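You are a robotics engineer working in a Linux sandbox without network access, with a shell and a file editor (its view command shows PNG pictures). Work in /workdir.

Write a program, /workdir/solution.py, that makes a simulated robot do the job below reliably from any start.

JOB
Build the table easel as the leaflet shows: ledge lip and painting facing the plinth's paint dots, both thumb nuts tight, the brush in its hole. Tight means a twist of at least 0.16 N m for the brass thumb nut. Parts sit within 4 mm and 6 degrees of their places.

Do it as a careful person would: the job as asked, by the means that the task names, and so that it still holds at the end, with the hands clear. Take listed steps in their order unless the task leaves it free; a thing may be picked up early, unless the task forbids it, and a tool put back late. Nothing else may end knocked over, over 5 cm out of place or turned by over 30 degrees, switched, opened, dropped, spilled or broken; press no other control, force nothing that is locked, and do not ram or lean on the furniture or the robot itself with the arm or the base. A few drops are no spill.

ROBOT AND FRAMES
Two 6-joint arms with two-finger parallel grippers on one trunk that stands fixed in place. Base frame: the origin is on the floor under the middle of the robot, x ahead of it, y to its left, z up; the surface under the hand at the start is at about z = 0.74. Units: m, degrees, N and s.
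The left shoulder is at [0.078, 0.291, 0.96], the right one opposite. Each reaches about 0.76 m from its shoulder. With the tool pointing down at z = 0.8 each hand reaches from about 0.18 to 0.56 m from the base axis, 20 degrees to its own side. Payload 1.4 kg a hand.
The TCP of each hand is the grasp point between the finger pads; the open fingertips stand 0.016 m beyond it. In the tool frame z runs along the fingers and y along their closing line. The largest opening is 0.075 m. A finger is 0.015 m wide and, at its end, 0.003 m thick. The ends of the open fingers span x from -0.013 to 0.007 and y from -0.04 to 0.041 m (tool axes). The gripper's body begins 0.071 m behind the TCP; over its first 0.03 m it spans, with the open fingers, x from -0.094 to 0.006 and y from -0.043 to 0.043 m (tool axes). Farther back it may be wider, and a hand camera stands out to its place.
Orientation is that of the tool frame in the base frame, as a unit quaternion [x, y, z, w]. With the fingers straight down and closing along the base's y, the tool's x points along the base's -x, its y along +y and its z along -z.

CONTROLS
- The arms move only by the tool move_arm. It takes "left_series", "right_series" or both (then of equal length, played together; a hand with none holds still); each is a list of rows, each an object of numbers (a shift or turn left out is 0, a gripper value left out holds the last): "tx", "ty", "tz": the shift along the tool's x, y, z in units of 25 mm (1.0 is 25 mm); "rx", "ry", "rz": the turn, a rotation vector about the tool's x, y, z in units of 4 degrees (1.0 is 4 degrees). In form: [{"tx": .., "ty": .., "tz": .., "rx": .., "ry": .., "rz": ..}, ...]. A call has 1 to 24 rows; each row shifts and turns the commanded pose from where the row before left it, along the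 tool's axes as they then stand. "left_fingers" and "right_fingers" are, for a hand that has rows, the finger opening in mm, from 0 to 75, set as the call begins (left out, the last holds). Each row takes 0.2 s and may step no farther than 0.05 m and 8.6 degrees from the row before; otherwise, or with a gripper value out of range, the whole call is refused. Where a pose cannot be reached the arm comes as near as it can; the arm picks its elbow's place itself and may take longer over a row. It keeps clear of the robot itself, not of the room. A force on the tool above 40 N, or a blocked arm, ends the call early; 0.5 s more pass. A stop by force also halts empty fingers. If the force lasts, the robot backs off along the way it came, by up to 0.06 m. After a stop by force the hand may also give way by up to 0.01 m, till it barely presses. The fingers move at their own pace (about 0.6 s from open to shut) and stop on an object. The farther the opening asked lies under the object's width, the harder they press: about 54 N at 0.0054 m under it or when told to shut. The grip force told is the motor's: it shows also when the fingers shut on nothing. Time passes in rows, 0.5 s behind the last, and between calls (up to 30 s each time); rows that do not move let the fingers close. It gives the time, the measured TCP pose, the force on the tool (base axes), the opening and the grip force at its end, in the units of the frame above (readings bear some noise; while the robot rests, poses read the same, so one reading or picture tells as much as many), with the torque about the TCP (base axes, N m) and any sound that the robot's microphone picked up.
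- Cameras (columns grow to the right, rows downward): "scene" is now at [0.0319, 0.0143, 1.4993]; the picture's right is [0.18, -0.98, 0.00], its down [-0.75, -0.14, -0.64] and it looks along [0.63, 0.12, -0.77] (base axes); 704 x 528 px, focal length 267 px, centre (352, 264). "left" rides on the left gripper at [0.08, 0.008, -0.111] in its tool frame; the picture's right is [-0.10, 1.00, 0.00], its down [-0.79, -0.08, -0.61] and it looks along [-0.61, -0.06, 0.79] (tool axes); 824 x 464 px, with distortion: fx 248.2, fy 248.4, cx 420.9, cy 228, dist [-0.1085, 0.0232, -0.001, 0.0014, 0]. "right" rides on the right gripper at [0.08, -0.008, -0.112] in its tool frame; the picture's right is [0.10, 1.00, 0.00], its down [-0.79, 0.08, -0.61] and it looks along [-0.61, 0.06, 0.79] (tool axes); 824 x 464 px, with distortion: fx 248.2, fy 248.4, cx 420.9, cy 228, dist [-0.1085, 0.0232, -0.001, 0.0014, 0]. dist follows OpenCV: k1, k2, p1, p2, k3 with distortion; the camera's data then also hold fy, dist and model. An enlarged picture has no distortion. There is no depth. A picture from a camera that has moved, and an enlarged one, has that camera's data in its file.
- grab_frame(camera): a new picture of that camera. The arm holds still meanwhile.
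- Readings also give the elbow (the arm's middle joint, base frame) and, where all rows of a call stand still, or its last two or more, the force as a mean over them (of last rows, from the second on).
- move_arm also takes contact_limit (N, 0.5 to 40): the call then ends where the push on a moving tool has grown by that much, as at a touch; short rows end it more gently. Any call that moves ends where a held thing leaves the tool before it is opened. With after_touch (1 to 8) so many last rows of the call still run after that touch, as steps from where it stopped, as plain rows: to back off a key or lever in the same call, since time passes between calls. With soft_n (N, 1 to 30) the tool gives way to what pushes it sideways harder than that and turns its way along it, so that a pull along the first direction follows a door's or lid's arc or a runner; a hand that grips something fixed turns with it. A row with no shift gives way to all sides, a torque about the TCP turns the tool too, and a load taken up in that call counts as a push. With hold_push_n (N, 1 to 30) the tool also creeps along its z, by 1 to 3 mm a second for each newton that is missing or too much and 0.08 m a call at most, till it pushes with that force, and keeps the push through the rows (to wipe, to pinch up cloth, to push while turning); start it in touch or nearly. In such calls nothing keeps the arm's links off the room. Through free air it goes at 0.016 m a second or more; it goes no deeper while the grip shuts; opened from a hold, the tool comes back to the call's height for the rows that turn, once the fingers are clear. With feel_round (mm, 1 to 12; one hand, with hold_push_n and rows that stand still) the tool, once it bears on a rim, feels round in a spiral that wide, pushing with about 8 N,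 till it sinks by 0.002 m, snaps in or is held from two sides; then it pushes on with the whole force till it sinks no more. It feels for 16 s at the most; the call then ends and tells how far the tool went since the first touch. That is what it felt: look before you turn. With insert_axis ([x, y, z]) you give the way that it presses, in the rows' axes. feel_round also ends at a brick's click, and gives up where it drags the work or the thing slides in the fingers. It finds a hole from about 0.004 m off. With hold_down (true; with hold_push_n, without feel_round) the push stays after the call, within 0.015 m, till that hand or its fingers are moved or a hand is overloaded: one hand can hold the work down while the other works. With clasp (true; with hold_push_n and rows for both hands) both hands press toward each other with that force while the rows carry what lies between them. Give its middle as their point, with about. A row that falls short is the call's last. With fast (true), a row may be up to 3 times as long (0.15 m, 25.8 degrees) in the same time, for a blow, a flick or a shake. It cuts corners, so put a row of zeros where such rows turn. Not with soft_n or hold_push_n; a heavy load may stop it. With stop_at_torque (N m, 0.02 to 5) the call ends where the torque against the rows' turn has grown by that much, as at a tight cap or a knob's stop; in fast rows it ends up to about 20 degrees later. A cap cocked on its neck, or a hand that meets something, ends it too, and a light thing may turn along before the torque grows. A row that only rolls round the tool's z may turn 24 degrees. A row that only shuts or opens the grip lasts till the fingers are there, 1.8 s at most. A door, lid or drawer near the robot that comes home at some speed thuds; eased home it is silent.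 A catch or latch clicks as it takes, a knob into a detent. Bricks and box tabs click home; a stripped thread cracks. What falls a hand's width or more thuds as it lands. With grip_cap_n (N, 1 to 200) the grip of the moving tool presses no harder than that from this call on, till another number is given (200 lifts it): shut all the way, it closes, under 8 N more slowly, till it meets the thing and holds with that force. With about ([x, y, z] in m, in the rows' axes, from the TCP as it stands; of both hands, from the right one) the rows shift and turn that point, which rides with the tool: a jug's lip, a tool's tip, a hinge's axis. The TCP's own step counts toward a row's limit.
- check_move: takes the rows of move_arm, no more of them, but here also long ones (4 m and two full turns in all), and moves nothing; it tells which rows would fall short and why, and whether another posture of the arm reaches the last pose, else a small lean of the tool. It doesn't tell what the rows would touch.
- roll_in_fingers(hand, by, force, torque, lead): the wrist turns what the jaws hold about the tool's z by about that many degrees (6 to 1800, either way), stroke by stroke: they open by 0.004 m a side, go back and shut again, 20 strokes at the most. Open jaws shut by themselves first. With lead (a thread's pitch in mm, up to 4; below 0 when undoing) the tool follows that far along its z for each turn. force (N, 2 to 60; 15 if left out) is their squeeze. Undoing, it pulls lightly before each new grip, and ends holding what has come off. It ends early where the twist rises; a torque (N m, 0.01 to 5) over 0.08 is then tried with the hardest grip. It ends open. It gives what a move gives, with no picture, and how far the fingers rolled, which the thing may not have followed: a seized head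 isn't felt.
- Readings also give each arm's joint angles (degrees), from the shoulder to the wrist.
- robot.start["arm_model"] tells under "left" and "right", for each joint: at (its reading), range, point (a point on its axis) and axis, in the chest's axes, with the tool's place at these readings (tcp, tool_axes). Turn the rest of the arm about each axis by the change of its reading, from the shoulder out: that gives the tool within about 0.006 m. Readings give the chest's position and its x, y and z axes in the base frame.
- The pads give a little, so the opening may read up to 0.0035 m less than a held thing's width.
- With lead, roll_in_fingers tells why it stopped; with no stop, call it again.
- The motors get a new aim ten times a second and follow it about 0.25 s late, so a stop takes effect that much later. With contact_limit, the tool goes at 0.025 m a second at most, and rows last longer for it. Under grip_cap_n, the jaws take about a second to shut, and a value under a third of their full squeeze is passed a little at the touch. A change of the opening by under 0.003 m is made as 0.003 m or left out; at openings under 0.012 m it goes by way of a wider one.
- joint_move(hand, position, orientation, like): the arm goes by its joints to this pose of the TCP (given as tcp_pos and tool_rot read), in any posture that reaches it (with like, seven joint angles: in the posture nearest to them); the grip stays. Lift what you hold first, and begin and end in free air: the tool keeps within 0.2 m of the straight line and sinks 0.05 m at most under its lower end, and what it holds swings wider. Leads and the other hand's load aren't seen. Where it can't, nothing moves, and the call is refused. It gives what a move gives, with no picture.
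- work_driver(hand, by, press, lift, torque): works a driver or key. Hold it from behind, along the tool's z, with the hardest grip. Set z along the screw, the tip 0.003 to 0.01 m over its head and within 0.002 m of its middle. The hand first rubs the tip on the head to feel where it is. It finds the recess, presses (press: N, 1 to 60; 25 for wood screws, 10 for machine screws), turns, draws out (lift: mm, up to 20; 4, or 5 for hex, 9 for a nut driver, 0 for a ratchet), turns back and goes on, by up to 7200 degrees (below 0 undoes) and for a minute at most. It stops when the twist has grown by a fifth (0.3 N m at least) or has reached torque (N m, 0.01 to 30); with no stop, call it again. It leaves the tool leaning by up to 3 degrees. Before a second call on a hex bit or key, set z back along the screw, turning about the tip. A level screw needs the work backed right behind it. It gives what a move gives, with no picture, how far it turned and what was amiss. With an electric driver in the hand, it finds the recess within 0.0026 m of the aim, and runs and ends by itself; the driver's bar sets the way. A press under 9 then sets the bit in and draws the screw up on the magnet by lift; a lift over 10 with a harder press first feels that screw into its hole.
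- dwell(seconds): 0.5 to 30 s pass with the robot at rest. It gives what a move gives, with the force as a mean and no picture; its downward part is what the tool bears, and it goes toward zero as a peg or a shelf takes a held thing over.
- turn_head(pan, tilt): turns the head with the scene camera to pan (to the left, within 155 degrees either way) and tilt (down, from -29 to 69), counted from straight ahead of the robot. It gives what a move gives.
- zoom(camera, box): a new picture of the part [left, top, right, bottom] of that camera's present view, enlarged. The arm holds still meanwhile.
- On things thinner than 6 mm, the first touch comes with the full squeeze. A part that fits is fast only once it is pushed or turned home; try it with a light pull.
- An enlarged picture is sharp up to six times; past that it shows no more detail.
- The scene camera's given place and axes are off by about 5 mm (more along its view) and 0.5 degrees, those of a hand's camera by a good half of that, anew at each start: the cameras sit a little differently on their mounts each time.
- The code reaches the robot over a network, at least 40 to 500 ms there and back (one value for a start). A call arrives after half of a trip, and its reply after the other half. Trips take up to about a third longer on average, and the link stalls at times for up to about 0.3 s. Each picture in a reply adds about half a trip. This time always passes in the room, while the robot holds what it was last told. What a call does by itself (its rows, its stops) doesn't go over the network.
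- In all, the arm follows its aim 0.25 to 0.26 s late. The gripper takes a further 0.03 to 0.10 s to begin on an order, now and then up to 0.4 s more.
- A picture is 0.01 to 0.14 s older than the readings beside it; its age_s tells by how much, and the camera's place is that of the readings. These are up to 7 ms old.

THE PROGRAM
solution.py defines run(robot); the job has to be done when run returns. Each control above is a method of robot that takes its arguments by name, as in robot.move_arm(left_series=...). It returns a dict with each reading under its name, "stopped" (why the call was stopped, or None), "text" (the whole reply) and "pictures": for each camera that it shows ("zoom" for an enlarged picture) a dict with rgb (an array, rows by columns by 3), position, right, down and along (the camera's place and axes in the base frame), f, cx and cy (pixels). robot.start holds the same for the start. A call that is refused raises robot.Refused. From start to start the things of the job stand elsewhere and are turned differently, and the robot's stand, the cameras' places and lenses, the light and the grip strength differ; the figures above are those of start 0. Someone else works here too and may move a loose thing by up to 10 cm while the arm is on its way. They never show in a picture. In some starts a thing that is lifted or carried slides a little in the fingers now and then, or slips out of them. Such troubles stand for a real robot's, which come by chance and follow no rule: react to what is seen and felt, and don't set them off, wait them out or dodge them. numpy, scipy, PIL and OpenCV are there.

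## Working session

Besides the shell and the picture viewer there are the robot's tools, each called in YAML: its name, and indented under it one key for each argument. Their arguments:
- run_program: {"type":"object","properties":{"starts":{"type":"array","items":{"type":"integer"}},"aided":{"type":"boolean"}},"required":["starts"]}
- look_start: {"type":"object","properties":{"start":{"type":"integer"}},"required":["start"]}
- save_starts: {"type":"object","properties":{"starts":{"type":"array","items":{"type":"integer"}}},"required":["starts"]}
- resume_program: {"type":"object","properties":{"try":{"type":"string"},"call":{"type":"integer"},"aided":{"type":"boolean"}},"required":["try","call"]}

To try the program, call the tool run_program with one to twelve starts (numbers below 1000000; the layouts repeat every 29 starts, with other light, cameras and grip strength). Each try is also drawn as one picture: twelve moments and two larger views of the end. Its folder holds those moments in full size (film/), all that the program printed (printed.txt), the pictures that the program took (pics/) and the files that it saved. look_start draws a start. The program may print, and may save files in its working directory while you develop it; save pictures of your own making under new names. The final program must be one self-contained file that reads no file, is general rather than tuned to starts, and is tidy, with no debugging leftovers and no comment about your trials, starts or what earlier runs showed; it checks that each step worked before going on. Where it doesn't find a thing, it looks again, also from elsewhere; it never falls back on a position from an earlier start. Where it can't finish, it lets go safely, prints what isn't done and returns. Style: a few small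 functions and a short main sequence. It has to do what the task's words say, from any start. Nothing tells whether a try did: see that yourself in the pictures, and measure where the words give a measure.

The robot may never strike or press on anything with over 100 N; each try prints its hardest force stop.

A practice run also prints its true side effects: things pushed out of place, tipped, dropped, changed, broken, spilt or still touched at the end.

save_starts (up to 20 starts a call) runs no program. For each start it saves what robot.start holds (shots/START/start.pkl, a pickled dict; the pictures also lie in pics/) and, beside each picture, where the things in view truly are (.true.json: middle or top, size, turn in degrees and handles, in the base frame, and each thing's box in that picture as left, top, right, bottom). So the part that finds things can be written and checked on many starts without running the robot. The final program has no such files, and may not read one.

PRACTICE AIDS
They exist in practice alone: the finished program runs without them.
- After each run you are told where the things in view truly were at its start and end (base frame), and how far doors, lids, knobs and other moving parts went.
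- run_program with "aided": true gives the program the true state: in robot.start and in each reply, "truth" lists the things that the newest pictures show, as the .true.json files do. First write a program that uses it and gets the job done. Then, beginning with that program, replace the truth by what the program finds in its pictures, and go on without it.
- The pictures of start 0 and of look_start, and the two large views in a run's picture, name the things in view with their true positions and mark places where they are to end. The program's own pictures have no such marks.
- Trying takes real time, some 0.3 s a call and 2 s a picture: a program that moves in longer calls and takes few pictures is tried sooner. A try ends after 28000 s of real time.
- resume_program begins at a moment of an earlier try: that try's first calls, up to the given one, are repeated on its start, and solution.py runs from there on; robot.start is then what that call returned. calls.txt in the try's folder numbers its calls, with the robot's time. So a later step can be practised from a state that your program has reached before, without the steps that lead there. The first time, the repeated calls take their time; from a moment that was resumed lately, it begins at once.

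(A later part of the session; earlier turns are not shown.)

```bash
cd /workdir; cat src/a_geometry.py src/b_shapes.py src/c_vision.py
```

```text
"""Builds the table easel.

Lengths are in mm and angles in degrees; a pose is a 4 x 4 matrix. The parts are found by fitting
their outlines to the pictures, and the same fits calibrate the soft arms against the plinth.
"""
import contextlib
import functools
import itertools

import cv2
import numpy as np
from numpy.linalg import inv, norm
from scipy.spatial import ConvexHull
from scipy.spatial.transform import Rotation

cv2.setNumThreads(1)
rng = np.random.default_rng(0)
UP = np.eye(4)


class Trouble(Exception):
    """A step did not work."""


class NoWay(Trouble):
    """A place cannot be reached without a collision."""


# ---------------------------------------------------------------- poses

def shift(x=0.0, y=0.0, z=0.0):
    x, y, z = np.broadcast_arrays(x, y, z)
    T = np.zeros(x.shape + (4, 4)) + np.eye(4)
    T[..., 0, 3], T[..., 1, 3], T[..., 2, 3] = x, y, z
    return T


def turn(axis, angle):
    i, j = {'x': (1, 2), 'y': (2, 0), 'z': (0, 1)}[axis]
    a = np.radians(angle)
    T = np.zeros(np.shape(a) + (4, 4)) + np.eye(4)
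    T[..., i, i] = T[..., j, j] = np.cos(a)
    T[..., j, i], T[..., i, j] = np.sin(a), -np.sin(a)
    return T


def pose(place, rotation):
    T = shift(*np.moveaxis(np.asarray(place, float), -1, 0))
    T[..., :3, :3] = rotation.as_matrix()
    return T


def twist(v):
    """The pose of a shift v[:3] and a rotation vector v[3:]."""
    v = np.array(v, float)
    return pose(v[..., :3], Rotation.from_rotvec(v[..., 3:], degrees=True))


def untwist(T):
    return np.concatenate([T[..., :3, 3], Rotation.from_matrix(T[..., :3, :3]).as_rotvec(degrees=True)], -1)


def apply(T, points):
    return points @ np.swapaxes(T[..., :3, :3], -1, -2) + T[..., None, :3, 3]


def between(A, B, steps):
    """Poses on the straight way from A (left out) to B."""
    return A @ twist(np.linspace(0, 1, steps + 1)[1:, None] * untwist(inv(A) @ B))


def products(*lists):
    """Every product of one pose from each list."""
    out = np.eye(4)[None]
    for poses in lists:
        out = (out[:, None] @ np.reshape(poses, (1, -1, 4, 4))).reshape(-1, 4, 4)
    return out


def pointing(heading, tilt):
    """Tool orientations: fingers down, then swung by tilt toward the heading."""
    return products(turn('z', heading), turn('y', 180 - np.asarray(tilt, float)))


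def yaw(T):
    return np.degrees(np.arctan2(T[1, 0] - T[0, 1], T[0, 0] + T[1, 1]))


def lean(T):
    return np.degrees(np.arccos(np.clip(T[..., 2, 2], -1, 1)))


# ---------------------------------------------------------------- shapes

def some(items, count):
    return items[np.linspace(0, len(items) - 1, min(count, len(items))).astype(int)]


def square(x, y, half_x, half_y=None):
    return np.array([[-1, -1], [1, -1], [1, 1], [-1, 1]]) * [half_x, half_y or half_x] + [x, y]


def circle(x, y, radius, corners=24):
    a = np.arange(corners) * 2 * np.pi / corners
    return np.c_[np.cos(a), np.sin(a)] * radius + [x, y]


def level(outline, *heights):
    return np.vstack([np.c_[outline, np.full(len(outline), z)] for z in heights])


def box(x, y, z):
    return np.array(list(itertools.product(x, y, z)), float)


class Shape:
    """Convex solids with points along their edges, and spots whose colour is known."""

    def __init__(self, spacing=3.0):
        self.spacing, self.solids, self.corners = spacing, [], np.zeros((0, 3))
        self.edges = np.zeros((0, 5, 3))  # point, direction, the normals of both faces, number of the feature
        self.features = 0
        self.spots, self.spot_colours = np.zeros((0, 2, 3)), np.zeros(0, int)  # point and normal

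    def _edge(self, a, b, normals):
        count = max(1, round(norm(b - a) / self.spacing))
        rows = [[a + (b - a) * (i + 0.5) / count, (b - a) / norm(b - a), *normals, [self.features] * 3]
                for i in range(count)]
        self.edges = np.concatenate([self.edges, rows])

    def paint(self, points, normal, colour):
        if colour:
            self.spots = np.concatenate([self.spots, [[p, normal] for p in points]])
            self.spot_colours = np.r_[self.spot_colours, [COLOURS.index(colour)] * len(points)]
        return self

    def solid(self, corners, colour=None):
        hull, self.features = ConvexHull(corners), self.features + 1
        normals = hull.equations[:, :3]
        self.solids.append(np.unique(hull.equations.round(5), axis=0))
        for i, (triangle, neighbours) in enumerate(zip(hull.simplices, hull.neighbors)):
            for k, j in enumerate(neighbours):
                if j > i and normals[i] @ normals[j] < 0.9999:
                    self._edge(*corners[np.delete(triangle, k)], normals[[i, j]])
            a, b, c = corners[triangle]
            count = int(norm(np.cross(b - a, c - a)) / (16 * self.spacing ** 2) + rng.random())
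            if count:
                self.paint(rng.dirichlet([2, 2, 2], count) @ [a, b, c], normals[i], colour)
        self.planes = np.vstack(self.solids)
        self.firsts = np.cumsum([0] + [len(s) for s in self.solids[:-1]])
        thinned = np.unique((self.edges[:, 0] / max(5, self.spacing)).round(), axis=0, return_index=True)[1]
        self.corners = np.vstack([self.corners, corners])
        self.points = np.vstack([some(self.corners, 80), self.edges[thinned, 0]])
        self.low, self.high = self.corners.min(0), self.corners.max(0)
        return self

    def mark(self, outline, z, colour='dark', facing=1):
        """A hole, groove or dot in a level face."""
        ring, normal = level(outline, z), np.array([0, 0, facing])
        self.features += 1
        for a, b in zip(ring, np.roll(ring, -1, 0)):
            self._edge(a, b, [normal, normal])
        keep = ~np.all((self.spots[:, 0] > ring.min(0) - 1) & (self.spots[:, 0] < ring.max(0) + 1), 1)
        self.spots, self.spot_colours = self.spots[keep], self.spot_colours[keep]
        inner = ring[::max(1, len(ring) // 4)]
        self.paint(ring.mean(0) + 0.35 * (inner - ring.mean(0)), normal, colour)
        return self

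    def distance(self, points):
        """About how far points lie outside the shape (below 0: inside)."""
        heights = points @ self.planes[:, :3].T + self.planes[:, 3]
        return np.maximum.reduceat(heights, self.firsts, -1).min(-1)

    def hides(self, eye, points, grow):
        """Whether the shape, grown a little, stands between the eye and each point."""
        here = points @ self.planes[:, :3].T + self.planes[:, 3] - grow
        there = self.planes[:, :3] @ eye + self.planes[:, 3] - grow
        crossing = here / (here - there + 1e-9)
        enters = np.maximum.reduceat(np.where(here > 0, np.where(there > 0, 2, crossing), 0), self.firsts, 1)
        leaves = np.minimum.reduceat(np.where((there > 0) & (here <= 0), crossing, 1), self.firsts, 1)
        return ((enters < leaves) & (leaves < 1)).any(1)


COLOURS = ['dark', 'wood', 'walnut', 'brass', 'green', 'red', 'board']
TABLE = 740.0
POST_X, POST_Y, BRUSH_HOLE = 25.0, 85.0, (-45.0, -85.0)


def plinth_shape():
    shape = Shape(4).solid(box((-70, 70), (-110, 110), (-25.5, 0)), 'wood').mark(circle(*BRUSH_HOLE, 6.65, 16), 0)
    for y in (-POST_Y, POST_Y):
        shape.mark(square(POST_X, y, 8.3), 0)
    for i, colour in enumerate(['red', 'green', None, None, None, None]):
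        shape.mark(circle(-43.5 - 2.3 * (i % 2), 76.7 - 21.7 * i, 7.9, 12), 0, colour)
    return shape


def bar_shape(x, half_height, hole, colour):
    shape = Shape().solid(box(x, (-108, 108), (0.4 - half_height, half_height)), colour)
    for y in (-POST_Y, POST_Y):
        shape.mark(hole + [0, y], half_height).mark(hole + [0, y], -half_height, facing=-1)
    return shape


def board_shape(x, y, *fittings):
    """A board whose middle lies at x, y from the canvas or brush that stands on it."""
    shape = Shape(6).solid(box((x - 160, x + 160), (y - 130, y + 130), (0.5, 8)), 'board')
    for corners in fittings:
        shape.solid(corners + [x, y, 0], 'wood')
    return shape


def lathe(shape, colour, *profile, corners=16):
    """Adds a round solid, given as pairs of height and radius."""
    return shape.solid(np.vstack([level(circle(0, 0, r, corners), z) for z, r in profile]), colour)


@functools.cache
def hand_shape(opening):
    """Fingers, body, motor and camera, in the tool frame."""
    shape = Shape(7)
    for side in (-1, 1):
        sections = [((-2, 6), 3, 16), ((-16, 7), 7, 0), ((-88, 7), 30, -58)]
        rings = [box(x, side * (opening / 2 + np.array([0, thick])), [z]) for x, thick, z in sections]
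        shape.solid(np.vstack(rings[:2])).solid(np.vstack(rings[1:]))
    wide = max(45, opening / 2 + 35)
    shape.solid(box((-94, 7), (-wide, wide), (-101, -58))).solid(level(circle(-44, 0, 35, 8), -200, -101))
    return shape.solid(box((-10, 90), (-14, 14), (-140, -126))).solid(box((79, 105), (-21, 21), (-140, -112)))


LINKS = [Shape(20).solid(box((-42, 42), (-48, 48), (-30, 300))),
         Shape(14).solid(np.vstack([box((-95, 40), (-42, 42), [-30]), box((-95, -25), (-38, 38), [275])])),
         Shape(14).solid(box((-36, 36), (-42, 42), (0, 105)))]
SHAPES = {
    'plinth': plinth_shape(),
    'upright': lathe(Shape().solid(np.vstack([level(square(0, 0, 6), -102.7, 81), level(square(0, 0, 8), -100.3, 78.6)]),
                                   'wood'), None, (81, 3), (102.5, 3), corners=12),
    'spacer': Shape(2).solid(level(square(0, 0, 14.85), -11.5, 12), 'walnut')
    .mark(square(0, 0, 8.6), 12).mark(square(0, 0, 8.6), -12, facing=-1),
    'ledge': bar_shape((-37.2, 16), 8, square(0, 0, 8.6), 'wood').mark(square(0, 0, 6.6, 66), 8, None)
    .solid(box((-37.5, -33.5), (-108, 108), (8, 12))),
    'canvas': Shape().solid(box((-6, 6), (-65, 65), (-50, 50))).paint(box([-6], (-18, 0, 18), (-8, 4)), [-1, 0, 0], 'red'),
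    'clamp bar': bar_shape((-16, 16), 8, square(0, 0, 8.6), 'walnut').mark(square(0, 0, 6.6, 66), -8, None, -1),
    'rail': bar_shape((-12, 12), 5, circle(0, 0, 3.65, 12), 'wood'),
    'nut': lathe(lathe(Shape(2), 'brass', (-2.5, 13.1), (-1.5, 13.65), (6.4, 13.65), (7.5, 13.1), corners=24),
                 'brass', (-7.5, 7.8), (-2.5, 7.8)).mark(circle(0, 0, 3.25, 16), 7.5),
    'brush': lathe(lathe(lathe(Shape(4), 'green', (-67.5, 6), (0, 5.8), (25.5, 5)), None, (25.5, 5), (43, 4.7)),
                   None, (43, 4.7), (52, 5), (67, 2)),
    'bar board': board_shape(-131, 0, box((-130, 87), (-60, -50), (8, 16)), box((-130, 87), (50, 60), (8, 16)),
                             box((116, 145), (-75, 75), (8, 22))),
    'upright board': board_shape(-120, 60, box((-100, 0), (-50, -40), (8, 16)), box((-100, 0), (50, 60), (8, 16)),
                                 box((100, 140), (-80, -40), (8, 30)), box((118, 122), (18, 22), (8, 18)),
                                 box((118, 122), (88, 92), (8, 18))),
    'room': Shape(500).solid(box((-400, 1200), (-1500, 1500), (-200, 0)))
    .solid(box((-900, 1200), (-900, -680), (0, 1000))),
    'deck': Shape(20).solid(box((-100, 157), (-460, 460), (800, 895))).solid(level(circle(65, 300, 70, 8), 895, 1010))
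    .solid(level(circle(65, -300, 70, 8), 895, 1010)),
    'leaflet': Shape(10).solid(np.vstack([box((-96, 96), (-210, 210), [2]), box([36], (-210, 210), [265])])),
}


# ---------------------------------------------------------------- pictures

def ramp(value, low, high):
    return np.clip((value - low) / (high - low), 0, 1)


def colour_maps(rgb):
    """How well each pixel agrees with each of the COLOURS."""
    r, g, b = np.moveaxis(np.log(cv2.GaussianBlur(rgb.astype(np.float32), (0, 0), 0.7) + 6), -1, 0)
    bright = np.exp(np.maximum(r, g))
    warm, yellow = r - g, g - b
    glare = 0.6 * ramp(np.exp(r), 245, 255)
    return [ramp(bright, 105, 55),
            np.maximum(glare, ramp(r - b, 0.02, 0.12) * ramp(warm, -0.08, -0.02) * ramp(warm, 0.4, 0.3)
                       * ramp(yellow, 0.8, 0.55) * ramp(bright, 55, 85)),
            ramp(warm, 0.14, 0.22) * ramp(warm, 0.8, 0.6) * ramp(yellow - warm, 0.15, 0.02) * ramp(bright, 20, 35),
            np.maximum(glare, ramp(yellow, 0.4, 0.7) * ramp(warm, -0.15, -0.05) * ramp(warm, 0.5, 0.38)
                       * ramp(bright, 45, 70)),
            ramp(warm, -0.3, -0.5) * ramp(yellow, 0.2, 0.4),
            ramp(warm, 0.5, 0.8) * ramp(yellow, 0.5, 0.3) * ramp(bright, 45, 70),
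            ramp(yellow, 0.05, -0.02) * ramp(abs(warm), 0.18, 0.1) * ramp(bright, 45, 70) * ramp(bright, 250, 230)]


class Lens:
    """Where points in a camera's frame fall in its picture."""

    def __init__(self, picture):
        self.focal = np.array([picture['f'], picture.get('fy', picture['f'])])
        self.centre, self.size = np.array([picture['cx'], picture['cy']]), np.array(picture['rgb'].shape[1::-1])
        self.distortion = picture.get('dist')

    def pixels(self, points):
        depth = np.maximum(points[..., 2], 1)
        x, y = points[..., 0] / depth, points[..., 1] / depth
        if self.distortion is not None:
            k1, k2, p1, p2 = self.distortion[:4]
            r = x * x + y * y
            gain = 1 + k1 * r + k2 * r * r
            x, y = x * gain + 2 * p1 * x * y + p2 * (r + 2 * x * x), y * gain + p1 * (r + 2 * y * y) + 2 * p2 * x * y
        return np.stack([x, y], -1) * self.focal + self.centre

    def holds(self, pixels, border=3):
        return ((pixels > border) & (pixels < self.size - 1 - border)).all(-1)

    def box(self, points):
        """A part of the picture that holds the points and shows them no finer than the shapes are modelled."""
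        pixels, scale = np.clip(self.pixels(points), 0, self.size), self.focal[0] / np.median(abs(points[:, 2]))
        low, high = pixels.min(0) - 8 - 10 * scale, pixels.max(0) + 8 + 10 * scale
        half = self.size / 2 * np.clip(max(*(high - low) / self.size, scale / 2.4), 1 / 6, 1)
        middle = np.clip((low + high) / 2, half, self.size - half)
        return np.r_[middle - half, middle + half].round().astype(int).tolist()


class View(Lens):
    """A picture, prepared for matching shapes against it. Poses here are in the camera's frame."""

    def __init__(self, picture, camera):
        super().__init__(picture)
        self.camera, rgb = camera, np.ascontiguousarray(picture['rgb'])
        self.lab = cv2.GaussianBlur(cv2.cvtColor(rgb, cv2.COLOR_RGB2LAB).astype(np.float32), (0, 0), 0.7)
        gx, gy = (cv2.Sobel(self.lab, -1, i, 1 - i, scale=1 / 8) for i in (1, 0))
        xx, yy, xy = (np.einsum('ijk,ijk->ij', a, b) for a, b in ((gx, gx), (gy, gy), (gx, gy)))
        strength = xx + yy + 6 ** 2
        self.maps = [np.dstack([(yy - xx) / strength, -2 * xy / strength, *colour_maps(rgb)])]
        for _ in range(5):
            self.maps.append(cv2.pyrDown(self.maps[-1]) * np.float32([1.5] * 2 + [1] * len(COLOURS)))

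    def sample(self, pixels, channel, blur=0):
        maps = self.maps[blur]
        x, y = (np.clip(pixels[..., i] / 2 ** blur + 0.5, 0, maps.shape[1 - i] - 1).astype(int) for i in (0, 1))
        return maps[y, x, channel] * self.holds(pixels, 0)

    def outline(self, edges, T):
        """Where the edge points fall, and which way the edges run there."""
        pixels = self.pixels(apply(T, edges[:, 0]))
        along = self.pixels(apply(T, edges[:, 0] + 0.1 * edges[:, 1])) - pixels
        return pixels, along / (norm(along, axis=-1, keepdims=True) + 1e-9)

    def colour_score(self, spots, colours, T, blur=0):
        seen, score = facing(spots[:, 0], spots[:, 1], T), 0
        found = self.sample(self.pixels(apply(T, spots[:, 0])), colours + 2, blur) * seen
        for colour in set(colours):
            own = colours == colour
            score = score + found[..., own].sum(-1) / (seen[..., own].sum(-1) + 0.1) / len(set(colours))
        return score

    def edge_score(self, edges, T, blur):
        (pixels, along), seen = self.outline(edges, T), showing(edges, T)
        x, y = along[..., 0], along[..., 1]
        agreement = self.sample(pixels, 0, blur) * (x * x - y * y) + self.sample(pixels, 1, blur) * 2 * x * y
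        return (agreement * seen).sum(-1) / (seen.sum(-1) + 1)

    def misses(self, edges, T, window):
        """How far each edge point lies off the nearest edge in the picture; how a twist or a swelling changes that."""
        pixels, along = self.outline(edges, T)
        across, steps = along[:, ::-1] * [1, -1], np.arange(-window - 1, window + 1.1, 0.5)
        swollen = edges[:, 0] + 0.01 * (edges[:, 2] + edges[:, 3]) * ((edges[:, 2] * edges[:, 3]).sum(1) < 0.9999)[:, None]
        nudged = self.pixels(np.vstack([apply(T @ twist(np.eye(6) * 0.01), edges[:, 0]), [apply(T, swollen)]]))
        slopes = ((nudged - pixels) * across).sum(-1).T / 0.01
        profile = 0
        for side in (-1, 0, 1):
            grid = np.float32((pixels + side * along)[:, None] + steps[:, None] * across[:, None])
            profile = profile + cv2.remap(self.lab, grid, None, cv2.INTER_CUBIC, borderMode=cv2.BORDER_REPLICATE) / 3
        contrast = norm(profile[:, 2:] - profile[:, :-2], axis=-1)
        before, here, after, steps = contrast[:, :-2], contrast[:, 1:-1], contrast[:, 2:], steps[2:-2]
        merit = here ** 0.5 * (here >= before) * (here > after) * (here > 2.5) / (1 + (steps / window) ** 2)
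        best = np.arange(len(edges)), merit.argmax(1)
        peak = steps[best[1]] + 0.25 * (before - after)[best] / ((before - 2 * here + after)[best] - 1e-6)
        return np.where(merit[best] > 0, peak, 99), slopes


def facing(points, normals, T):
    eye = inv(T)[..., :3, 3]
    return eye @ normals.T > (points * normals).sum(-1)


def showing(edges, T):
    """Edges that show: creases on a face toward the camera, and the outline of round bodies."""
    one, other = (facing(edges[:, 0], edges[:, i], T) for i in (2, 3))
    bend = (edges[:, 2] * edges[:, 3]).sum(-1)
    return (one ^ other) | one & other & ((bend < 0.8) | (bend > 0.9999))


def fit(view, shape, T, spread, in_sight):
    """Fits the shape near T. Gives its pose, that pose's covariance and a score from 0 to 1."""
    def visible(T):
        edges = shape.edges[showing(shape.edges, T)]
        return some(edges[in_sight(T, edges[:, 0])], 400)

    edges, middle, cloud = visible(T), np.zeros(6), spread
    if len(edges) < 15:
        return T, spread, 0
    slopes = view.misses(edges, T, 1)[1][:, :6]
    spots = some(np.flatnonzero(in_sight(T, shape.spots[:, 0])), 60)
    edges = some(shape.edges[in_sight(T, shape.edges[:, 0], False)], 600)
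    edges = some(edges[showing(edges, T @ twist(rng.multivariate_normal(middle, spread, 8))).any(0)], 130)
    for _ in range(14):
        width = np.sqrt(np.mean((slopes @ cloud * slopes).sum(1)))
        if width < 0.8:
            break
        blur, tries = int(np.clip(np.log2(width) - 0.3, 0, 5)), rng.multivariate_normal(middle, cloud, 200)
        poses = T @ twist(tries)
        scores = view.edge_score(edges, poses, blur) - 0.004 * (tries @ inv(spread) * tries).sum(1)
        scores += 0.5 * view.colour_score(shape.spots[spots], shape.spot_colours[spots], poses, max(blur - 1, 0))
        best = tries[np.argsort(-scores)[:16]]
        middle, cloud = best[:8].mean(0), 0.35 * cloud + 0.65 * np.cov(best.T)
    swelling = np.diag([0] * 6 + [np.hypot(0.1, 0.3 * T[2, 3] / view.focal[0]) ** -2])
    start, T, prior = T, T @ twist(middle), np.pad(inv(spread) / 4, (0, 1)) + swelling
    for window in (4, 3, 2, 1.5):
        edges = visible(T) if window > 2 else edges
        if len(edges) < 15:
            return T, spread, 0
        (misses, slopes), step, back = view.misses(edges, T, window), np.zeros(7), np.r_[untwist(inv(T) @ start), 0]
        for _ in range(4):
            weights = min(2, 100 / len(edges)) / (1 + ((misses - slopes @ step) / (window / 3)) ** 2) ** 2
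            information = slopes.T * weights @ slopes
            step = np.linalg.solve(information + prior, slopes.T @ (weights * misses) + prior @ back)
        T = T @ twist(step[:6])
    hits = abs(misses - slopes @ step) < 0.8
    expected = inv(np.linalg.cholesky(slopes.T @ slopes + 20 * prior))
    weakest = np.linalg.eigvalsh(expected @ (slopes.T * hits @ slopes + 20 * prior) @ expected.T)[0]
    features = edges[:, 4, 0].astype(int)
    share = np.average(hits, weights=np.bincount(features)[features] ** -0.5)
    return T, inv(information + swelling + 1e-5 * np.eye(7))[:6, :6], (2 * share + weakest) / 3
```

run_program:
  starts: [0,1,3,4,5,6,8,9,10,11,12,13]

```text
start 0: the program ran to its end; ended at 1642 s after 1018 calls; force stops 0; side effects: easel canvas on the floor; picture: runs/029_start0/film.png
truly, at the start (base frame, m): easel upright middle [0.368, -0.175, 0.764], turned -134.0 degrees; square spacer middle [0.298, 0.166, 0.752], turned 79.0 degrees; easel upright middle [0.428, -0.177, 0.764], turned -134.0 degrees; square spacer middle [0.48, -0.169, 0.76], turned -75.0 degrees; easel ledge middle [0.352, 0.435, 0.766], turned -90.0 degrees; painted canvas middle [0.579, 0.435, 0.798], turned -90.0 degrees; grooved clamp bar middle [0.433, 0.435, 0.764], turned -90.0 degrees; top rail middle [0.503, 0.435, 0.761], turned -90.0 degrees; chubby brush middle [0.566, -0.239, 0.815], turned -92.0 degrees; brass thumb nut middle [0.337, 0.046, 0.747], turned -134.0 degrees; brass thumb nut middle [0.602, -0.174, 0.755], turned -7.0 degrees; easel plinth middle [0.475, 0.145, 0.753], turned -90.0 degrees; upright board middle [0.448, -0.175, 0.755], turned -92.0 degrees; ledge board middle [0.448, 0.435, 0.751], turned -90.0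 degrees
truly, at the end (base frame, m): easel upright middle [0.368, 0.065, 0.849], turned -1.0 degrees; easel upright middle [0.37, 0.235, 0.849], turned 89.0 degrees; easel ledge middle [0.357, 0.15, 0.8], turned -91.0 degrees; grooved clamp bar middle [0.369, 0.15, 0.812], turned -91.0 degrees; top rail middle [0.502, 0.436, 0.761], turned -90.0 degrees; chubby brush middle [0.567, -0.239, 0.815], turned -92.0 degrees; brass thumb nut middle [0.327, -0.004, 0.747], turned 29.0 degrees; brass thumb nut middle [0.602, -0.174, 0.755], turned -7.0 degrees; ledge board middle [0.447, 0.436, 0.751], turned -90.0 degrees
Stopped: the clamp bar was not found. Not done: clamp bar, top rail, first nut, second nut, brush, moving the hands away
8 troubles

start 1: the program ran to its end; ended at 1006 s after 549 calls; force stops 0; side effects: none; picture: runs/029_start1/film.png
truly, at the start (base frame, m): easel upright middle [0.375, -0.308, 0.764], turned -89.0 degrees; square spacer middle [0.353, -0.036, 0.752], turned 79.0 degrees; easel upright middle [0.435, -0.308, 0.764], turned -89.0 degrees; square spacer middle [0.505, -0.325, 0.76], turned -90.0 degrees; easel ledge middle [0.349, 0.312, 0.766], turned -93.0 degrees; painted canvas middle [0.575, 0.3, 0.798], turned -93.0 degrees; grooved clamp bar middle [0.43, 0.308, 0.764], turned -93.0 degrees; top rail middle [0.499, 0.304, 0.761], turned -93.0 degrees; chubby brush middle [0.575, -0.365, 0.815], turned -90.0 degrees; brass thumb nut middle [0.455, -0.151, 0.747], turned 18.0 degrees; brass thumb nut middle [0.662, -0.326, 0.747], turned 98.0 degrees; easel plinth middle [0.475, -0.005, 0.753], turned -90.0 degrees; ledge board middle [0.445, 0.307, 0.751], turned -93.0 degrees; upright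 board middle [0.455, -0.305, 0.755], turned -90.0 degrees
truly, at the end (base frame, m): easel upright middle [0.387, -0.092, 0.849], turned -1.0 degrees; easel upright middle [0.39, 0.079, 0.849], turned -1.0 degrees; easel ledge middle [0.377, -0.006, 0.8], turned -91.0 degrees; painted canvas middle [0.505, 0.025, 0.746], turned -106.0 degrees; grooved clamp bar middle [0.43, 0.306, 0.764], turned -92.0 degrees; top rail middle [0.5, 0.304, 0.761], turned -92.0 degrees; chubby brush middle [0.575, -0.364, 0.815], turned -90.0 degrees; brass thumb nut middle [0.455, -0.151, 0.747], turned 18.0 degrees; brass thumb nut middle [0.662, -0.326, 0.747], turned 98.0 degrees; upright board middle [0.455, -0.304, 0.755], turned -90.0 degrees
Stopped: the canvas was not found. Not done: canvas, clamp bar, top rail, first nut, second nut, brush, moving the hands away
9 troubles

start 3: the program ran to its end; ended at 1916 s after 1199 calls; force stops 0; side effects: none; picture: runs/029_start3/film.png
truly, at the start (base frame, m): easel upright middle [0.375, -0.308, 0.764], turned -87.0 degrees; square spacer middle [0.305, -0.085, 0.752], turned -16.0 degrees; easel upright middle [0.435, -0.308, 0.764], turned -87.0 degrees; square spacer middle [0.482, -0.297, 0.76], turned 50.0 degrees; easel ledge middle [0.345, 0.368, 0.765], turned -73.0 degrees; painted canvas middle [0.586, 0.295, 0.798], turned -90.0 degrees; grooved clamp bar middle [0.44, 0.295, 0.764], turned -90.0 degrees; top rail middle [0.51, 0.295, 0.761], turned -90.0 degrees; chubby brush middle [0.575, -0.365, 0.815], turned -90.0 degrees; brass thumb nut middle [0.589, -0.118, 0.747], turned -147.0 degrees; brass thumb nut middle [0.666, -0.351, 0.747], turned -42.0 degrees; upright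 board middle [0.455, -0.305, 0.755], turned -90.0 degrees; ledge board middle [0.455, 0.295, 0.751], turned -90.0 degrees; easel plinth middle [0.475, -0.005, 0.753], turned -90.0 degrees
truly, at the end (base frame, m): easel upright middle [0.383, -0.09, 0.849], turned 0.0 degrees; easel upright middle [0.383, 0.08, 0.849], turned -2.0 degrees; easel ledge middle [0.372, -0.005, 0.8], turned -90.0 degrees; painted canvas middle [0.383, -0.005, 0.848], turned -90.0 degrees; grooved clamp bar middle [0.383, -0.005, 0.901], turned -90.0 degrees; top rail middle [0.383, -0.006, 0.931], turned -90.0 degrees; chubby brush middle [0.312, -0.086, 0.814], turned 48.0 degrees; brass thumb nut middle [0.383, -0.09, 0.943], turned 71.0 degrees; brass thumb nut middle [0.383, 0.08, 0.943], turned -59.0 degrees; upright board middle [0.454, -0.304, 0.755], turned -90.0 degrees
The easel is built.
2 troubles

start 4: the program ran to its end; ended at 126 s after 79 calls; force stops 0; side effects: none; picture: runs/029_start4/film.png
truly, at the start (base frame, m): easel upright middle [0.325, -0.158, 0.764], turned -44.0 degrees; square spacer middle [0.231, 0.124, 0.752], turned 46.0 degrees; easel upright middle [0.385, -0.158, 0.764], turned -44.0 degrees; square spacer middle [0.455, -0.175, 0.76], turned -90.0 degrees; easel ledge middle [0.302, 0.449, 0.766], turned -95.0 degrees; painted canvas middle [0.529, 0.43, 0.798], turned -95.0 degrees; grooved clamp bar middle [0.383, 0.443, 0.764], turned -95.0 degrees; top rail middle [0.453, 0.437, 0.761], turned -95.0 degrees; chubby brush middle [0.525, -0.215, 0.815], turned -90.0 degrees; brass thumb nut middle [0.267, -0.161, 0.755], turned -115.0 degrees; brass thumb nut middle [0.623, -0.21, 0.747], turned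 130.0 degrees; easel plinth middle [0.425, 0.145, 0.753], turned -90.0 degrees; upright board middle [0.405, -0.155, 0.755], turned -90.0 degrees; ledge board middle [0.398, 0.441, 0.751], turned -95.0 degrees
truly, at the end (base frame, m): easel upright middle [0.325, -0.158, 0.764], turned -44.0 degrees; square spacer middle [0.231, 0.124, 0.752], turned 46.0 degrees; easel upright middle [0.385, -0.158, 0.764], turned -44.0 degrees; square spacer middle [0.455, -0.175, 0.76], turned -90.0 degrees; easel ledge middle [0.302, 0.449, 0.766], turned -95.0 degrees; painted canvas middle [0.529, 0.43, 0.798], turned -95.0 degrees; grooved clamp bar middle [0.383, 0.443, 0.764], turned -95.0 degrees; top rail middle [0.453, 0.437, 0.761], turned -95.0 degrees; chubby brush middle [0.525, -0.215, 0.815], turned -90.0 degrees; brass thumb nut middle [0.267, -0.161, 0.755], turned -115.0 degrees; brass thumb nut middle [0.623, -0.21, 0.747], turned 130.0 degrees; ledge board middle [0.398, 0.441, 0.751], turned -95.0 degrees; upright board middle [0.405, -0.155, 0.755], turned -90.0 degrees
Stopped: the plinth was not where it had been. Not done: drawing the plinth near, first upright, second upright, first spacer, second spacer, ledge, canvas, clamp bar, top rail, first nut, second nut, brush, moving the hands away
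8 troubles

start 5: the program ran to its end; ended at 1865 s after 1012 calls; force stops 0; side effects: none; picture: runs/029_start5/film.png
truly, at the start (base frame, m): easel upright middle [0.375, -0.308, 0.764], turned -87.0 degrees; square spacer middle [0.642, -0.445, 0.752], turned 92.0 degrees; easel upright middle [0.435, -0.308, 0.764], turned -87.0 degrees; square spacer middle [0.482, -0.314, 0.76], turned 15.0 degrees; easel ledge middle [0.35, 0.313, 0.766], turned -95.0 degrees; painted canvas middle [0.576, 0.295, 0.798], turned -95.0 degrees; grooved clamp bar middle [0.431, 0.306, 0.764], turned -95.0 degrees; top rail middle [0.501, 0.301, 0.761], turned -95.0 degrees; chubby brush middle [0.575, -0.365, 0.815], turned -90.0 degrees; brass thumb nut middle [0.623, 0.13, 0.747], turned -95.0 degrees; brass thumb nut middle [0.674, -0.279, 0.747], turned 156.0 degrees; easel plinth middle [0.475, -0.005, 0.753], turned -90.0 degrees; ledge board middle [0.446, 0.305, 0.751], turned -95.0 degrees; upright board middle [0.455, -0.305, 0.755], turned -90.0 degrees
truly, at the end (base frame, m): easel upright middle [0.375, 0.081, 0.849], turned -1.0 degrees; easel upright middle [0.375, -0.088, 0.849], turned -1.0 degrees; easel ledge middle [0.365, -0.004, 0.8], turned -90.0 degrees; painted canvas middle [0.375, -0.004, 0.848], turned -89.0 degrees; grooved clamp bar middle [0.376, -0.004, 0.901], turned -90.0 degrees; top rail middle [0.375, -0.003, 0.931], turned -89.0 degrees; chubby brush middle [0.305, -0.088, 0.813], turned 40.0 degrees; brass thumb nut middle [0.376, -0.088, 0.943], turned 3.0 degrees; brass thumb nut middle [0.375, 0.081, 0.943], turned 14.0 degrees; upright board middle [0.455, -0.304, 0.755], turned -90.0 degrees
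The easel is built.
2 troubles

start 6: the program ran to its end; ended at 1764 s after 887 calls; force stops 0; side effects: none; picture: runs/029_start6/film.png
truly, at the start (base frame, m): easel upright middle [0.325, -0.208, 0.764], turned -101.0 degrees; square spacer middle [0.623, -0.35, 0.752], turned 97.0 degrees; easel upright middle [0.385, -0.208, 0.764], turned -101.0 degrees; square spacer middle [0.429, -0.21, 0.76], turned 51.0 degrees; easel ledge middle [0.3, 0.382, 0.766], turned -94.0 degrees; painted canvas middle [0.526, 0.366, 0.798], turned -94.0 degrees; grooved clamp bar middle [0.367, 0.389, 0.764], turned 85.0 degrees; top rail middle [0.45, 0.371, 0.761], turned -94.0 degrees; chubby brush middle [0.525, -0.265, 0.815], turned -90.0 degrees; brass thumb nut middle [0.554, -0.032, 0.747], turned 63.0 degrees; brass thumb nut middle [0.572, -0.283, 0.752], turned -97.0 degrees; ledge board middle [0.395, 0.375, 0.751], turned -94.0 degrees; upright board middle [0.405, -0.205, 0.755], turned -90.0 degrees; easel plinth middle [0.425, 0.095, 0.753], turned -90.0 degrees
truly, at the end (base frame, m): easel upright middle [0.372, 0.011, 0.849], turned -1.0 degrees; easel upright middle [0.375, 0.181, 0.849], turned -2.0 degrees; easel ledge middle [0.363, 0.097, 0.8], turned -91.0 degrees; painted canvas middle [0.374, 0.097, 0.848], turned -91.0 degrees; grooved clamp bar middle [0.373, 0.097, 0.901], turned -92.0 degrees; top rail middle [0.374, 0.097, 0.931], turned -92.0 degrees; chubby brush middle [0.526, -0.264, 0.815], turned -90.0 degrees; brass thumb nut middle [0.375, 0.182, 0.943], turned 164.0 degrees; brass thumb nut middle [0.573, -0.282, 0.752], turned -101.0 degrees; ledge board middle [0.395, 0.375, 0.751], turned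 -94.0 degrees; upright board middle [0.406, -0.204, 0.755], turned -90.0 degrees
Stopped: the nut is out of reach. Not done: second nut, brush, moving the hands away
13 troubles

start 8: the program ran to its end; ended at 114 s after 78 calls; force stops 0; side effects: none; picture: runs/029_start8/film.png
truly, at the start (base frame, m): easel upright middle [0.375, -0.308, 0.764], turned -95.0 degrees; square spacer middle [0.747, -0.324, 0.752], turned 150.0 degrees; easel upright middle [0.435, -0.308, 0.764], turned -95.0 degrees; square spacer middle [0.505, -0.325, 0.76], turned -90.0 degrees; easel ledge middle [0.355, 0.312, 0.766], turned -102.0 degrees; painted canvas middle [0.577, 0.264, 0.798], turned -102.0 degrees; grooved clamp bar middle [0.446, 0.322, 0.764], turned 70.0 degrees; top rail middle [0.503, 0.28, 0.761], turned -102.0 degrees; chubby brush middle [0.575, -0.365, 0.815], turned -90.0 degrees; brass thumb nut middle [0.547, -0.169, 0.752], turned 171.0 degrees; brass thumb nut middle [0.667, -0.345, 0.747], turned 128.0 degrees; upright board middle [0.455, -0.305, 0.755], turned -90.0 degrees; easel plinth middle [0.475, -0.005, 0.753], turned -90.0 degrees; ledge board middle [0.449, 0.292, 0.751], turned -102.0 degrees
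truly, at the end (base frame, m): easel upright middle [0.375, -0.308, 0.764], turned -95.0 degrees; square spacer middle [0.747, -0.324, 0.752], turned 150.0 degrees; easel upright middle [0.435, -0.308, 0.764], turned -95.0 degrees; square spacer middle [0.505, -0.325, 0.76], turned -90.0 degrees; easel ledge middle [0.355, 0.312, 0.766], turned -102.0 degrees; painted canvas middle [0.577, 0.264, 0.798], turned -102.0 degrees; grooved clamp bar middle [0.446, 0.322, 0.764], turned 70.0 degrees; top rail middle [0.503, 0.28, 0.761], turned -102.0 degrees; chubby brush middle [0.575, -0.365, 0.815], turned -90.0 degrees; brass thumb nut middle [0.547, -0.169, 0.752], turned 171.0 degrees; brass thumb nut middle [0.667, -0.345, 0.747], turned 128.0 degrees; upright board middle [0.455, -0.305, 0.755], turned -90.0 degrees
Stopped: the plinth was not where it had been. Not done: drawing the plinth near, first upright, second upright, first spacer, second spacer, ledge, canvas, clamp bar, top rail, first nut, second nut, brush, moving the hands away
8 troubles

start 9: the program ran to its end; ended at 1014 s after 500 calls; force stops 0; side effects: none; picture: runs/029_start9/film.png
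truly, at the start (base frame, m): easel upright middle [0.275, -0.158, 0.764], turned -87.0 degrees; square spacer middle [0.409, 0.001, 0.752], turned -2.0 degrees; easel upright middle [0.335, -0.158, 0.764], turned -87.0 degrees; square spacer middle [0.381, -0.183, 0.76], turned -169.0 degrees; easel ledge middle [0.254, 0.429, 0.766], turned -88.0 degrees; painted canvas middle [0.481, 0.437, 0.798], turned -88.0 degrees; grooved clamp bar middle [0.335, 0.432, 0.764], turned -88.0 degrees; top rail middle [0.405, 0.434, 0.761], turned -88.0 degrees; chubby brush middle [0.475, -0.215, 0.815], turned -90.0 degrees; brass thumb nut middle [0.644, -0.085, 0.747], turned -77.0 degrees; brass thumb nut middle [0.551, -0.198, 0.747], turned -165.0 degrees; easel plinth middle [0.375, 0.145, 0.753], turned -90.0 degrees; upright board middle [0.355, -0.155, 0.755], turned -90.0 degrees; ledge board middle [0.35, 0.432, 0.751], turned -88.0 degrees; easel leaflet middle [0.688, 0.195, 0.873], turned -91.0 degrees
truly, at the end (base frame, m): easel upright middle [0.399, 0.23, 0.849], turned 0.0 degrees; easel upright middle [0.4, 0.06, 0.849], turned 0.0 degrees; square spacer middle [0.399, 0.23, 0.778], turned 90.0 degrees; easel ledge middle [0.389, 0.146, 0.8], turned -90.0 degrees; painted canvas middle [0.508, 0.16, 0.746], turned -98.0 degrees; grooved clamp bar middle [0.335, 0.432, 0.764], turned -88.0 degrees; top rail middle [0.405, 0.434, 0.761], turned -88.0 degrees; chubby brush middle [0.475, -0.215, 0.815], turned -90.0 degrees; brass thumb nut middle [0.644, -0.085, 0.747], turned -77.0 degrees; brass thumb nut middle [0.551, -0.198, 0.747], turned -165.0 degrees; ledge board middle [0.35, 0.432, 0.751], turned -88.0 degrees; upright board middle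 [0.355, -0.155, 0.755], turned -90.0 degrees
Stopped: the canvas was not found. Not done: canvas, clamp bar, top rail, first nut, second nut, brush, moving the hands away
8 troubles

start 10: the program ran to its end; ended at 1583 s after 808 calls; force stops 0; side effects: none; picture: runs/029_start10/film.png
truly, at the start (base frame, m): easel upright middle [0.316, -0.267, 0.764], turned -86.0 degrees; square spacer middle [0.248, -0.007, 0.752], turned -177.0 degrees; easel upright middle [0.376, -0.266, 0.764], turned -86.0 degrees; square spacer middle [0.419, -0.231, 0.76], turned 112.0 degrees; easel ledge middle [0.312, 0.367, 0.766], turned 95.0 degrees; painted canvas middle [0.525, 0.348, 0.798], turned -87.0 degrees; grooved clamp bar middle [0.379, 0.341, 0.764], turned -87.0 degrees; top rail middle [0.449, 0.344, 0.761], turned -87.0 degrees; chubby brush middle [0.517, -0.321, 0.815], turned -89.0 degrees; brass thumb nut middle [0.541, -0.085, 0.747], turned 38.0 degrees; brass thumb nut middle [0.598, -0.272, 0.747], turned 132.0 degrees; ledge board middle [0.394, 0.342, 0.751], turned -87.0 degrees; upright board middle [0.396, -0.263, 0.755], turned -89.0 degrees
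truly, at the end (base frame, m): easel upright middle [0.38, 0.131, 0.849], turned -3.0 degrees; square spacer middle [0.38, 0.131, 0.778], turned -1.0 degrees; easel upright middle [0.377, -0.038, 0.849], turned -2.0 degrees; square spacer middle [0.377, -0.039, 0.778], turned 179.0 degrees; easel ledge middle [0.367, 0.046, 0.8], turned -91.0 degrees; painted canvas middle [0.379, 0.046, 0.848], turned -91.0 degrees; grooved clamp bar middle [0.378, 0.047, 0.901], turned 89.0 degrees; top rail middle [0.378, 0.046, 0.931], turned 90.0 degrees; chubby brush middle [0.307, -0.037, 0.813], turned 76.0 degrees; brass thumb nut middle [0.377, -0.038, 0.943], turned -106.0 degrees; brass thumb nut middle [0.38, 0.131, 0.943], turned 63.0 degrees; upright board middle [0.397, -0.262, 0.755], turned -89.0 degrees; ledge board middle [0.394, 0.342, 0.751], turned -87.0 degrees
The easel is built.
1 troubles

start 11: the program ran to its end; ended at 2475 s after 1449 calls; force stops 0; side effects: easel brush is still touched; picture: runs/029_start11/film.png
truly, at the start (base frame, m): easel upright middle [0.275, -0.108, 0.764], turned -89.0 degrees; square spacer middle [0.367, 0.046, 0.752], turned -20.0 degrees; easel upright middle [0.335, -0.108, 0.764], turned -89.0 degrees; square spacer middle [0.405, -0.125, 0.76], turned -90.0 degrees; easel ledge middle [0.259, 0.495, 0.766], turned -90.0 degrees; painted canvas middle [0.486, 0.495, 0.798], turned -90.0 degrees; grooved clamp bar middle [0.33, 0.534, 0.764], turned 86.0 degrees; top rail middle [0.41, 0.495, 0.761], turned -90.0 degrees; chubby brush middle [0.475, -0.165, 0.815], turned -90.0 degrees; brass thumb nut middle [0.63, -0.062, 0.747], turned -105.0 degrees; brass thumb nut middle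 [0.557, -0.13, 0.747], turned -151.0 degrees; easel plinth middle [0.375, 0.195, 0.753], turned -90.0 degrees; ledge board middle [0.355, 0.495, 0.751], turned -90.0 degrees; upright board middle [0.355, -0.105, 0.755], turned -90.0 degrees; easel leaflet middle [0.644, 0.253, 0.873], turned -89.0 degrees
truly, at the end (base frame, m): easel upright middle [0.4, 0.28, 0.849], turned 0.0 degrees; easel upright middle [0.4, 0.11, 0.849], turned -1.0 degrees; square spacer middle [0.4, 0.11, 0.778], turned 180.0 degrees; easel ledge middle [0.389, 0.196, 0.8], turned -90.0 degrees; painted canvas middle [0.4, 0.195, 0.848], turned -90.0 degrees; grooved clamp bar middle [0.4, 0.195, 0.901], turned 90.0 degrees; top rail middle [0.399, 0.194, 0.931], turned -90.0 degrees; chubby brush middle [0.333, 0.089, 0.843], turned -47.0 degrees; brass thumb nut middle [0.4, 0.11, 0.943], turned -38.0 degrees; brass thumb nut middle [0.4, 0.28, 0.946], turned -59.0 degrees; easel plinth middle [0.375, 0.195, 0.753], turned -90.0 degrees; upright board middle [0.357, -0.108, 0.755], turned -91.0 degrees; easel leaflet middle [0.644, 0.253, 0.873], turned -89.0 degrees; ledge board middle [0.355, 0.495, 0.751], turned -90.0 degrees
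Stopped: there is no room to set the brush down. Not done: brush, moving the hands away
14 troubles

start 12: the program ran to its end; ended at 1640 s after 807 calls; force stops 0; side effects: none; picture: runs/029_start12/film.png
truly, at the start (base frame, m): easel upright middle [0.323, -0.213, 0.764], turned -46.0 degrees; square spacer middle [0.556, -0.317, 0.76], turned 84.0 degrees; easel upright middle [0.382, -0.216, 0.764], turned -46.0 degrees; square spacer middle [0.423, -0.253, 0.76], turned -150.0 degrees; easel ledge middle [0.299, 0.388, 0.766], turned -89.0 degrees; painted canvas middle [0.525, 0.394, 0.798], turned -89.0 degrees; grooved clamp bar middle [0.38, 0.39, 0.764], turned -89.0 degrees; top rail middle [0.449, 0.392, 0.761], turned -89.0 degrees; chubby brush middle [0.52, -0.279, 0.815], turned -92.0 degrees; brass thumb nut middle [0.249, -0.197, 0.755], turned 131.0 degrees; brass thumb nut middle [0.612, -0.209, 0.747], turned -39.0 degrees; ledge board middle [0.395, 0.391, 0.751], turned -89.0 degrees; upright board middle [0.403, -0.214, 0.755], turned -92.0 degrees; easel plinth middle [0.425, 0.095, 0.753], turned -90.0 degrees
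truly, at the end (base frame, m): easel upright middle [0.372, 0.01, 0.849], turned -1.0 degrees; easel upright middle [0.371, 0.18, 0.849], turned -2.0 degrees; easel ledge middle [0.361, 0.095, 0.8], turned -90.0 degrees; painted canvas middle [0.371, 0.095, 0.848], turned -90.0 degrees; grooved clamp bar middle [0.372, 0.095, 0.901], turned -90.0 degrees; top rail middle [0.372, 0.095, 0.931], turned -90.0 degrees; chubby brush middle [0.302, 0.01, 0.813], turned 96.0 degrees; brass thumb nut middle [0.371, 0.18, 0.943], turned 15.0 degrees; brass thumb nut middle [0.372, 0.01, 0.943], turned -20.0 degrees; ledge board middle [0.394, 0.391, 0.751], turned -89.0 degrees; upright board middle [0.402, -0.213, 0.755], turned -93.0 degrees
The easel is built.
1 troubles

start 13: the program ran to its end; ended at 1321 s after 669 calls; force stops 0; side effects: none; picture: runs/029_start13/film.png
truly, at the start (base frame, m): easel upright middle [0.425, -0.258, 0.764], turned -128.0 degrees; square spacer middle [0.547, -0.116, 0.758], turned -101.0 degrees; easel upright middle [0.485, -0.258, 0.764], turned -128.0 degrees; square spacer middle [0.537, -0.292, 0.76], turned -161.0 degrees; easel ledge middle [0.398, 0.353, 0.766], turned -94.0 degrees; painted canvas middle [0.625, 0.336, 0.798], turned -94.0 degrees; grooved clamp bar middle [0.482, 0.331, 0.764], turned 76.0 degrees; top rail middle [0.549, 0.342, 0.761], turned -94.0 degrees; chubby brush middle [0.625, -0.315, 0.815], turned -90.0 degrees; brass thumb nut middle [0.662, -0.144, 0.755], turned -52.0 degrees; brass thumb nut middle [0.642, -0.225, 0.755], turned 158.0 degrees; easel plinth middle [0.525, 0.045, 0.753], turned -90.0 degrees; ledge board middle [0.494, 0.346, 0.751],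 turned -94.0 degrees; upright board middle [0.505, -0.255, 0.755], turned -90.0 degrees
truly, at the end (base frame, m): easel upright middle [0.384, 0.127, 0.849], turned 0.0 degrees; easel upright middle [0.384, -0.043, 0.849], turned -2.0 degrees; easel ledge middle [0.373, 0.042, 0.8], turned -90.0 degrees; painted canvas middle [0.384, 0.041, 0.848], turned -90.0 degrees; grooved clamp bar middle [0.384, 0.041, 0.901], turned -90.0 degrees; top rail middle [0.384, 0.041, 0.931], turned 91.0 degrees; chubby brush middle [0.625, -0.315, 0.815], turned -90.0 degrees; brass thumb nut middle [0.384, -0.043, 0.943], turned 98.0 degrees; brass thumb nut middle [0.642, -0.225, 0.755], turned 157.0 degrees; upright board middle [0.505, -0.254, 0.755], turned -90.0 degrees
Stopped: the nut is out of reach. Not done: second nut, brush, moving the hands away
12 troubles
```

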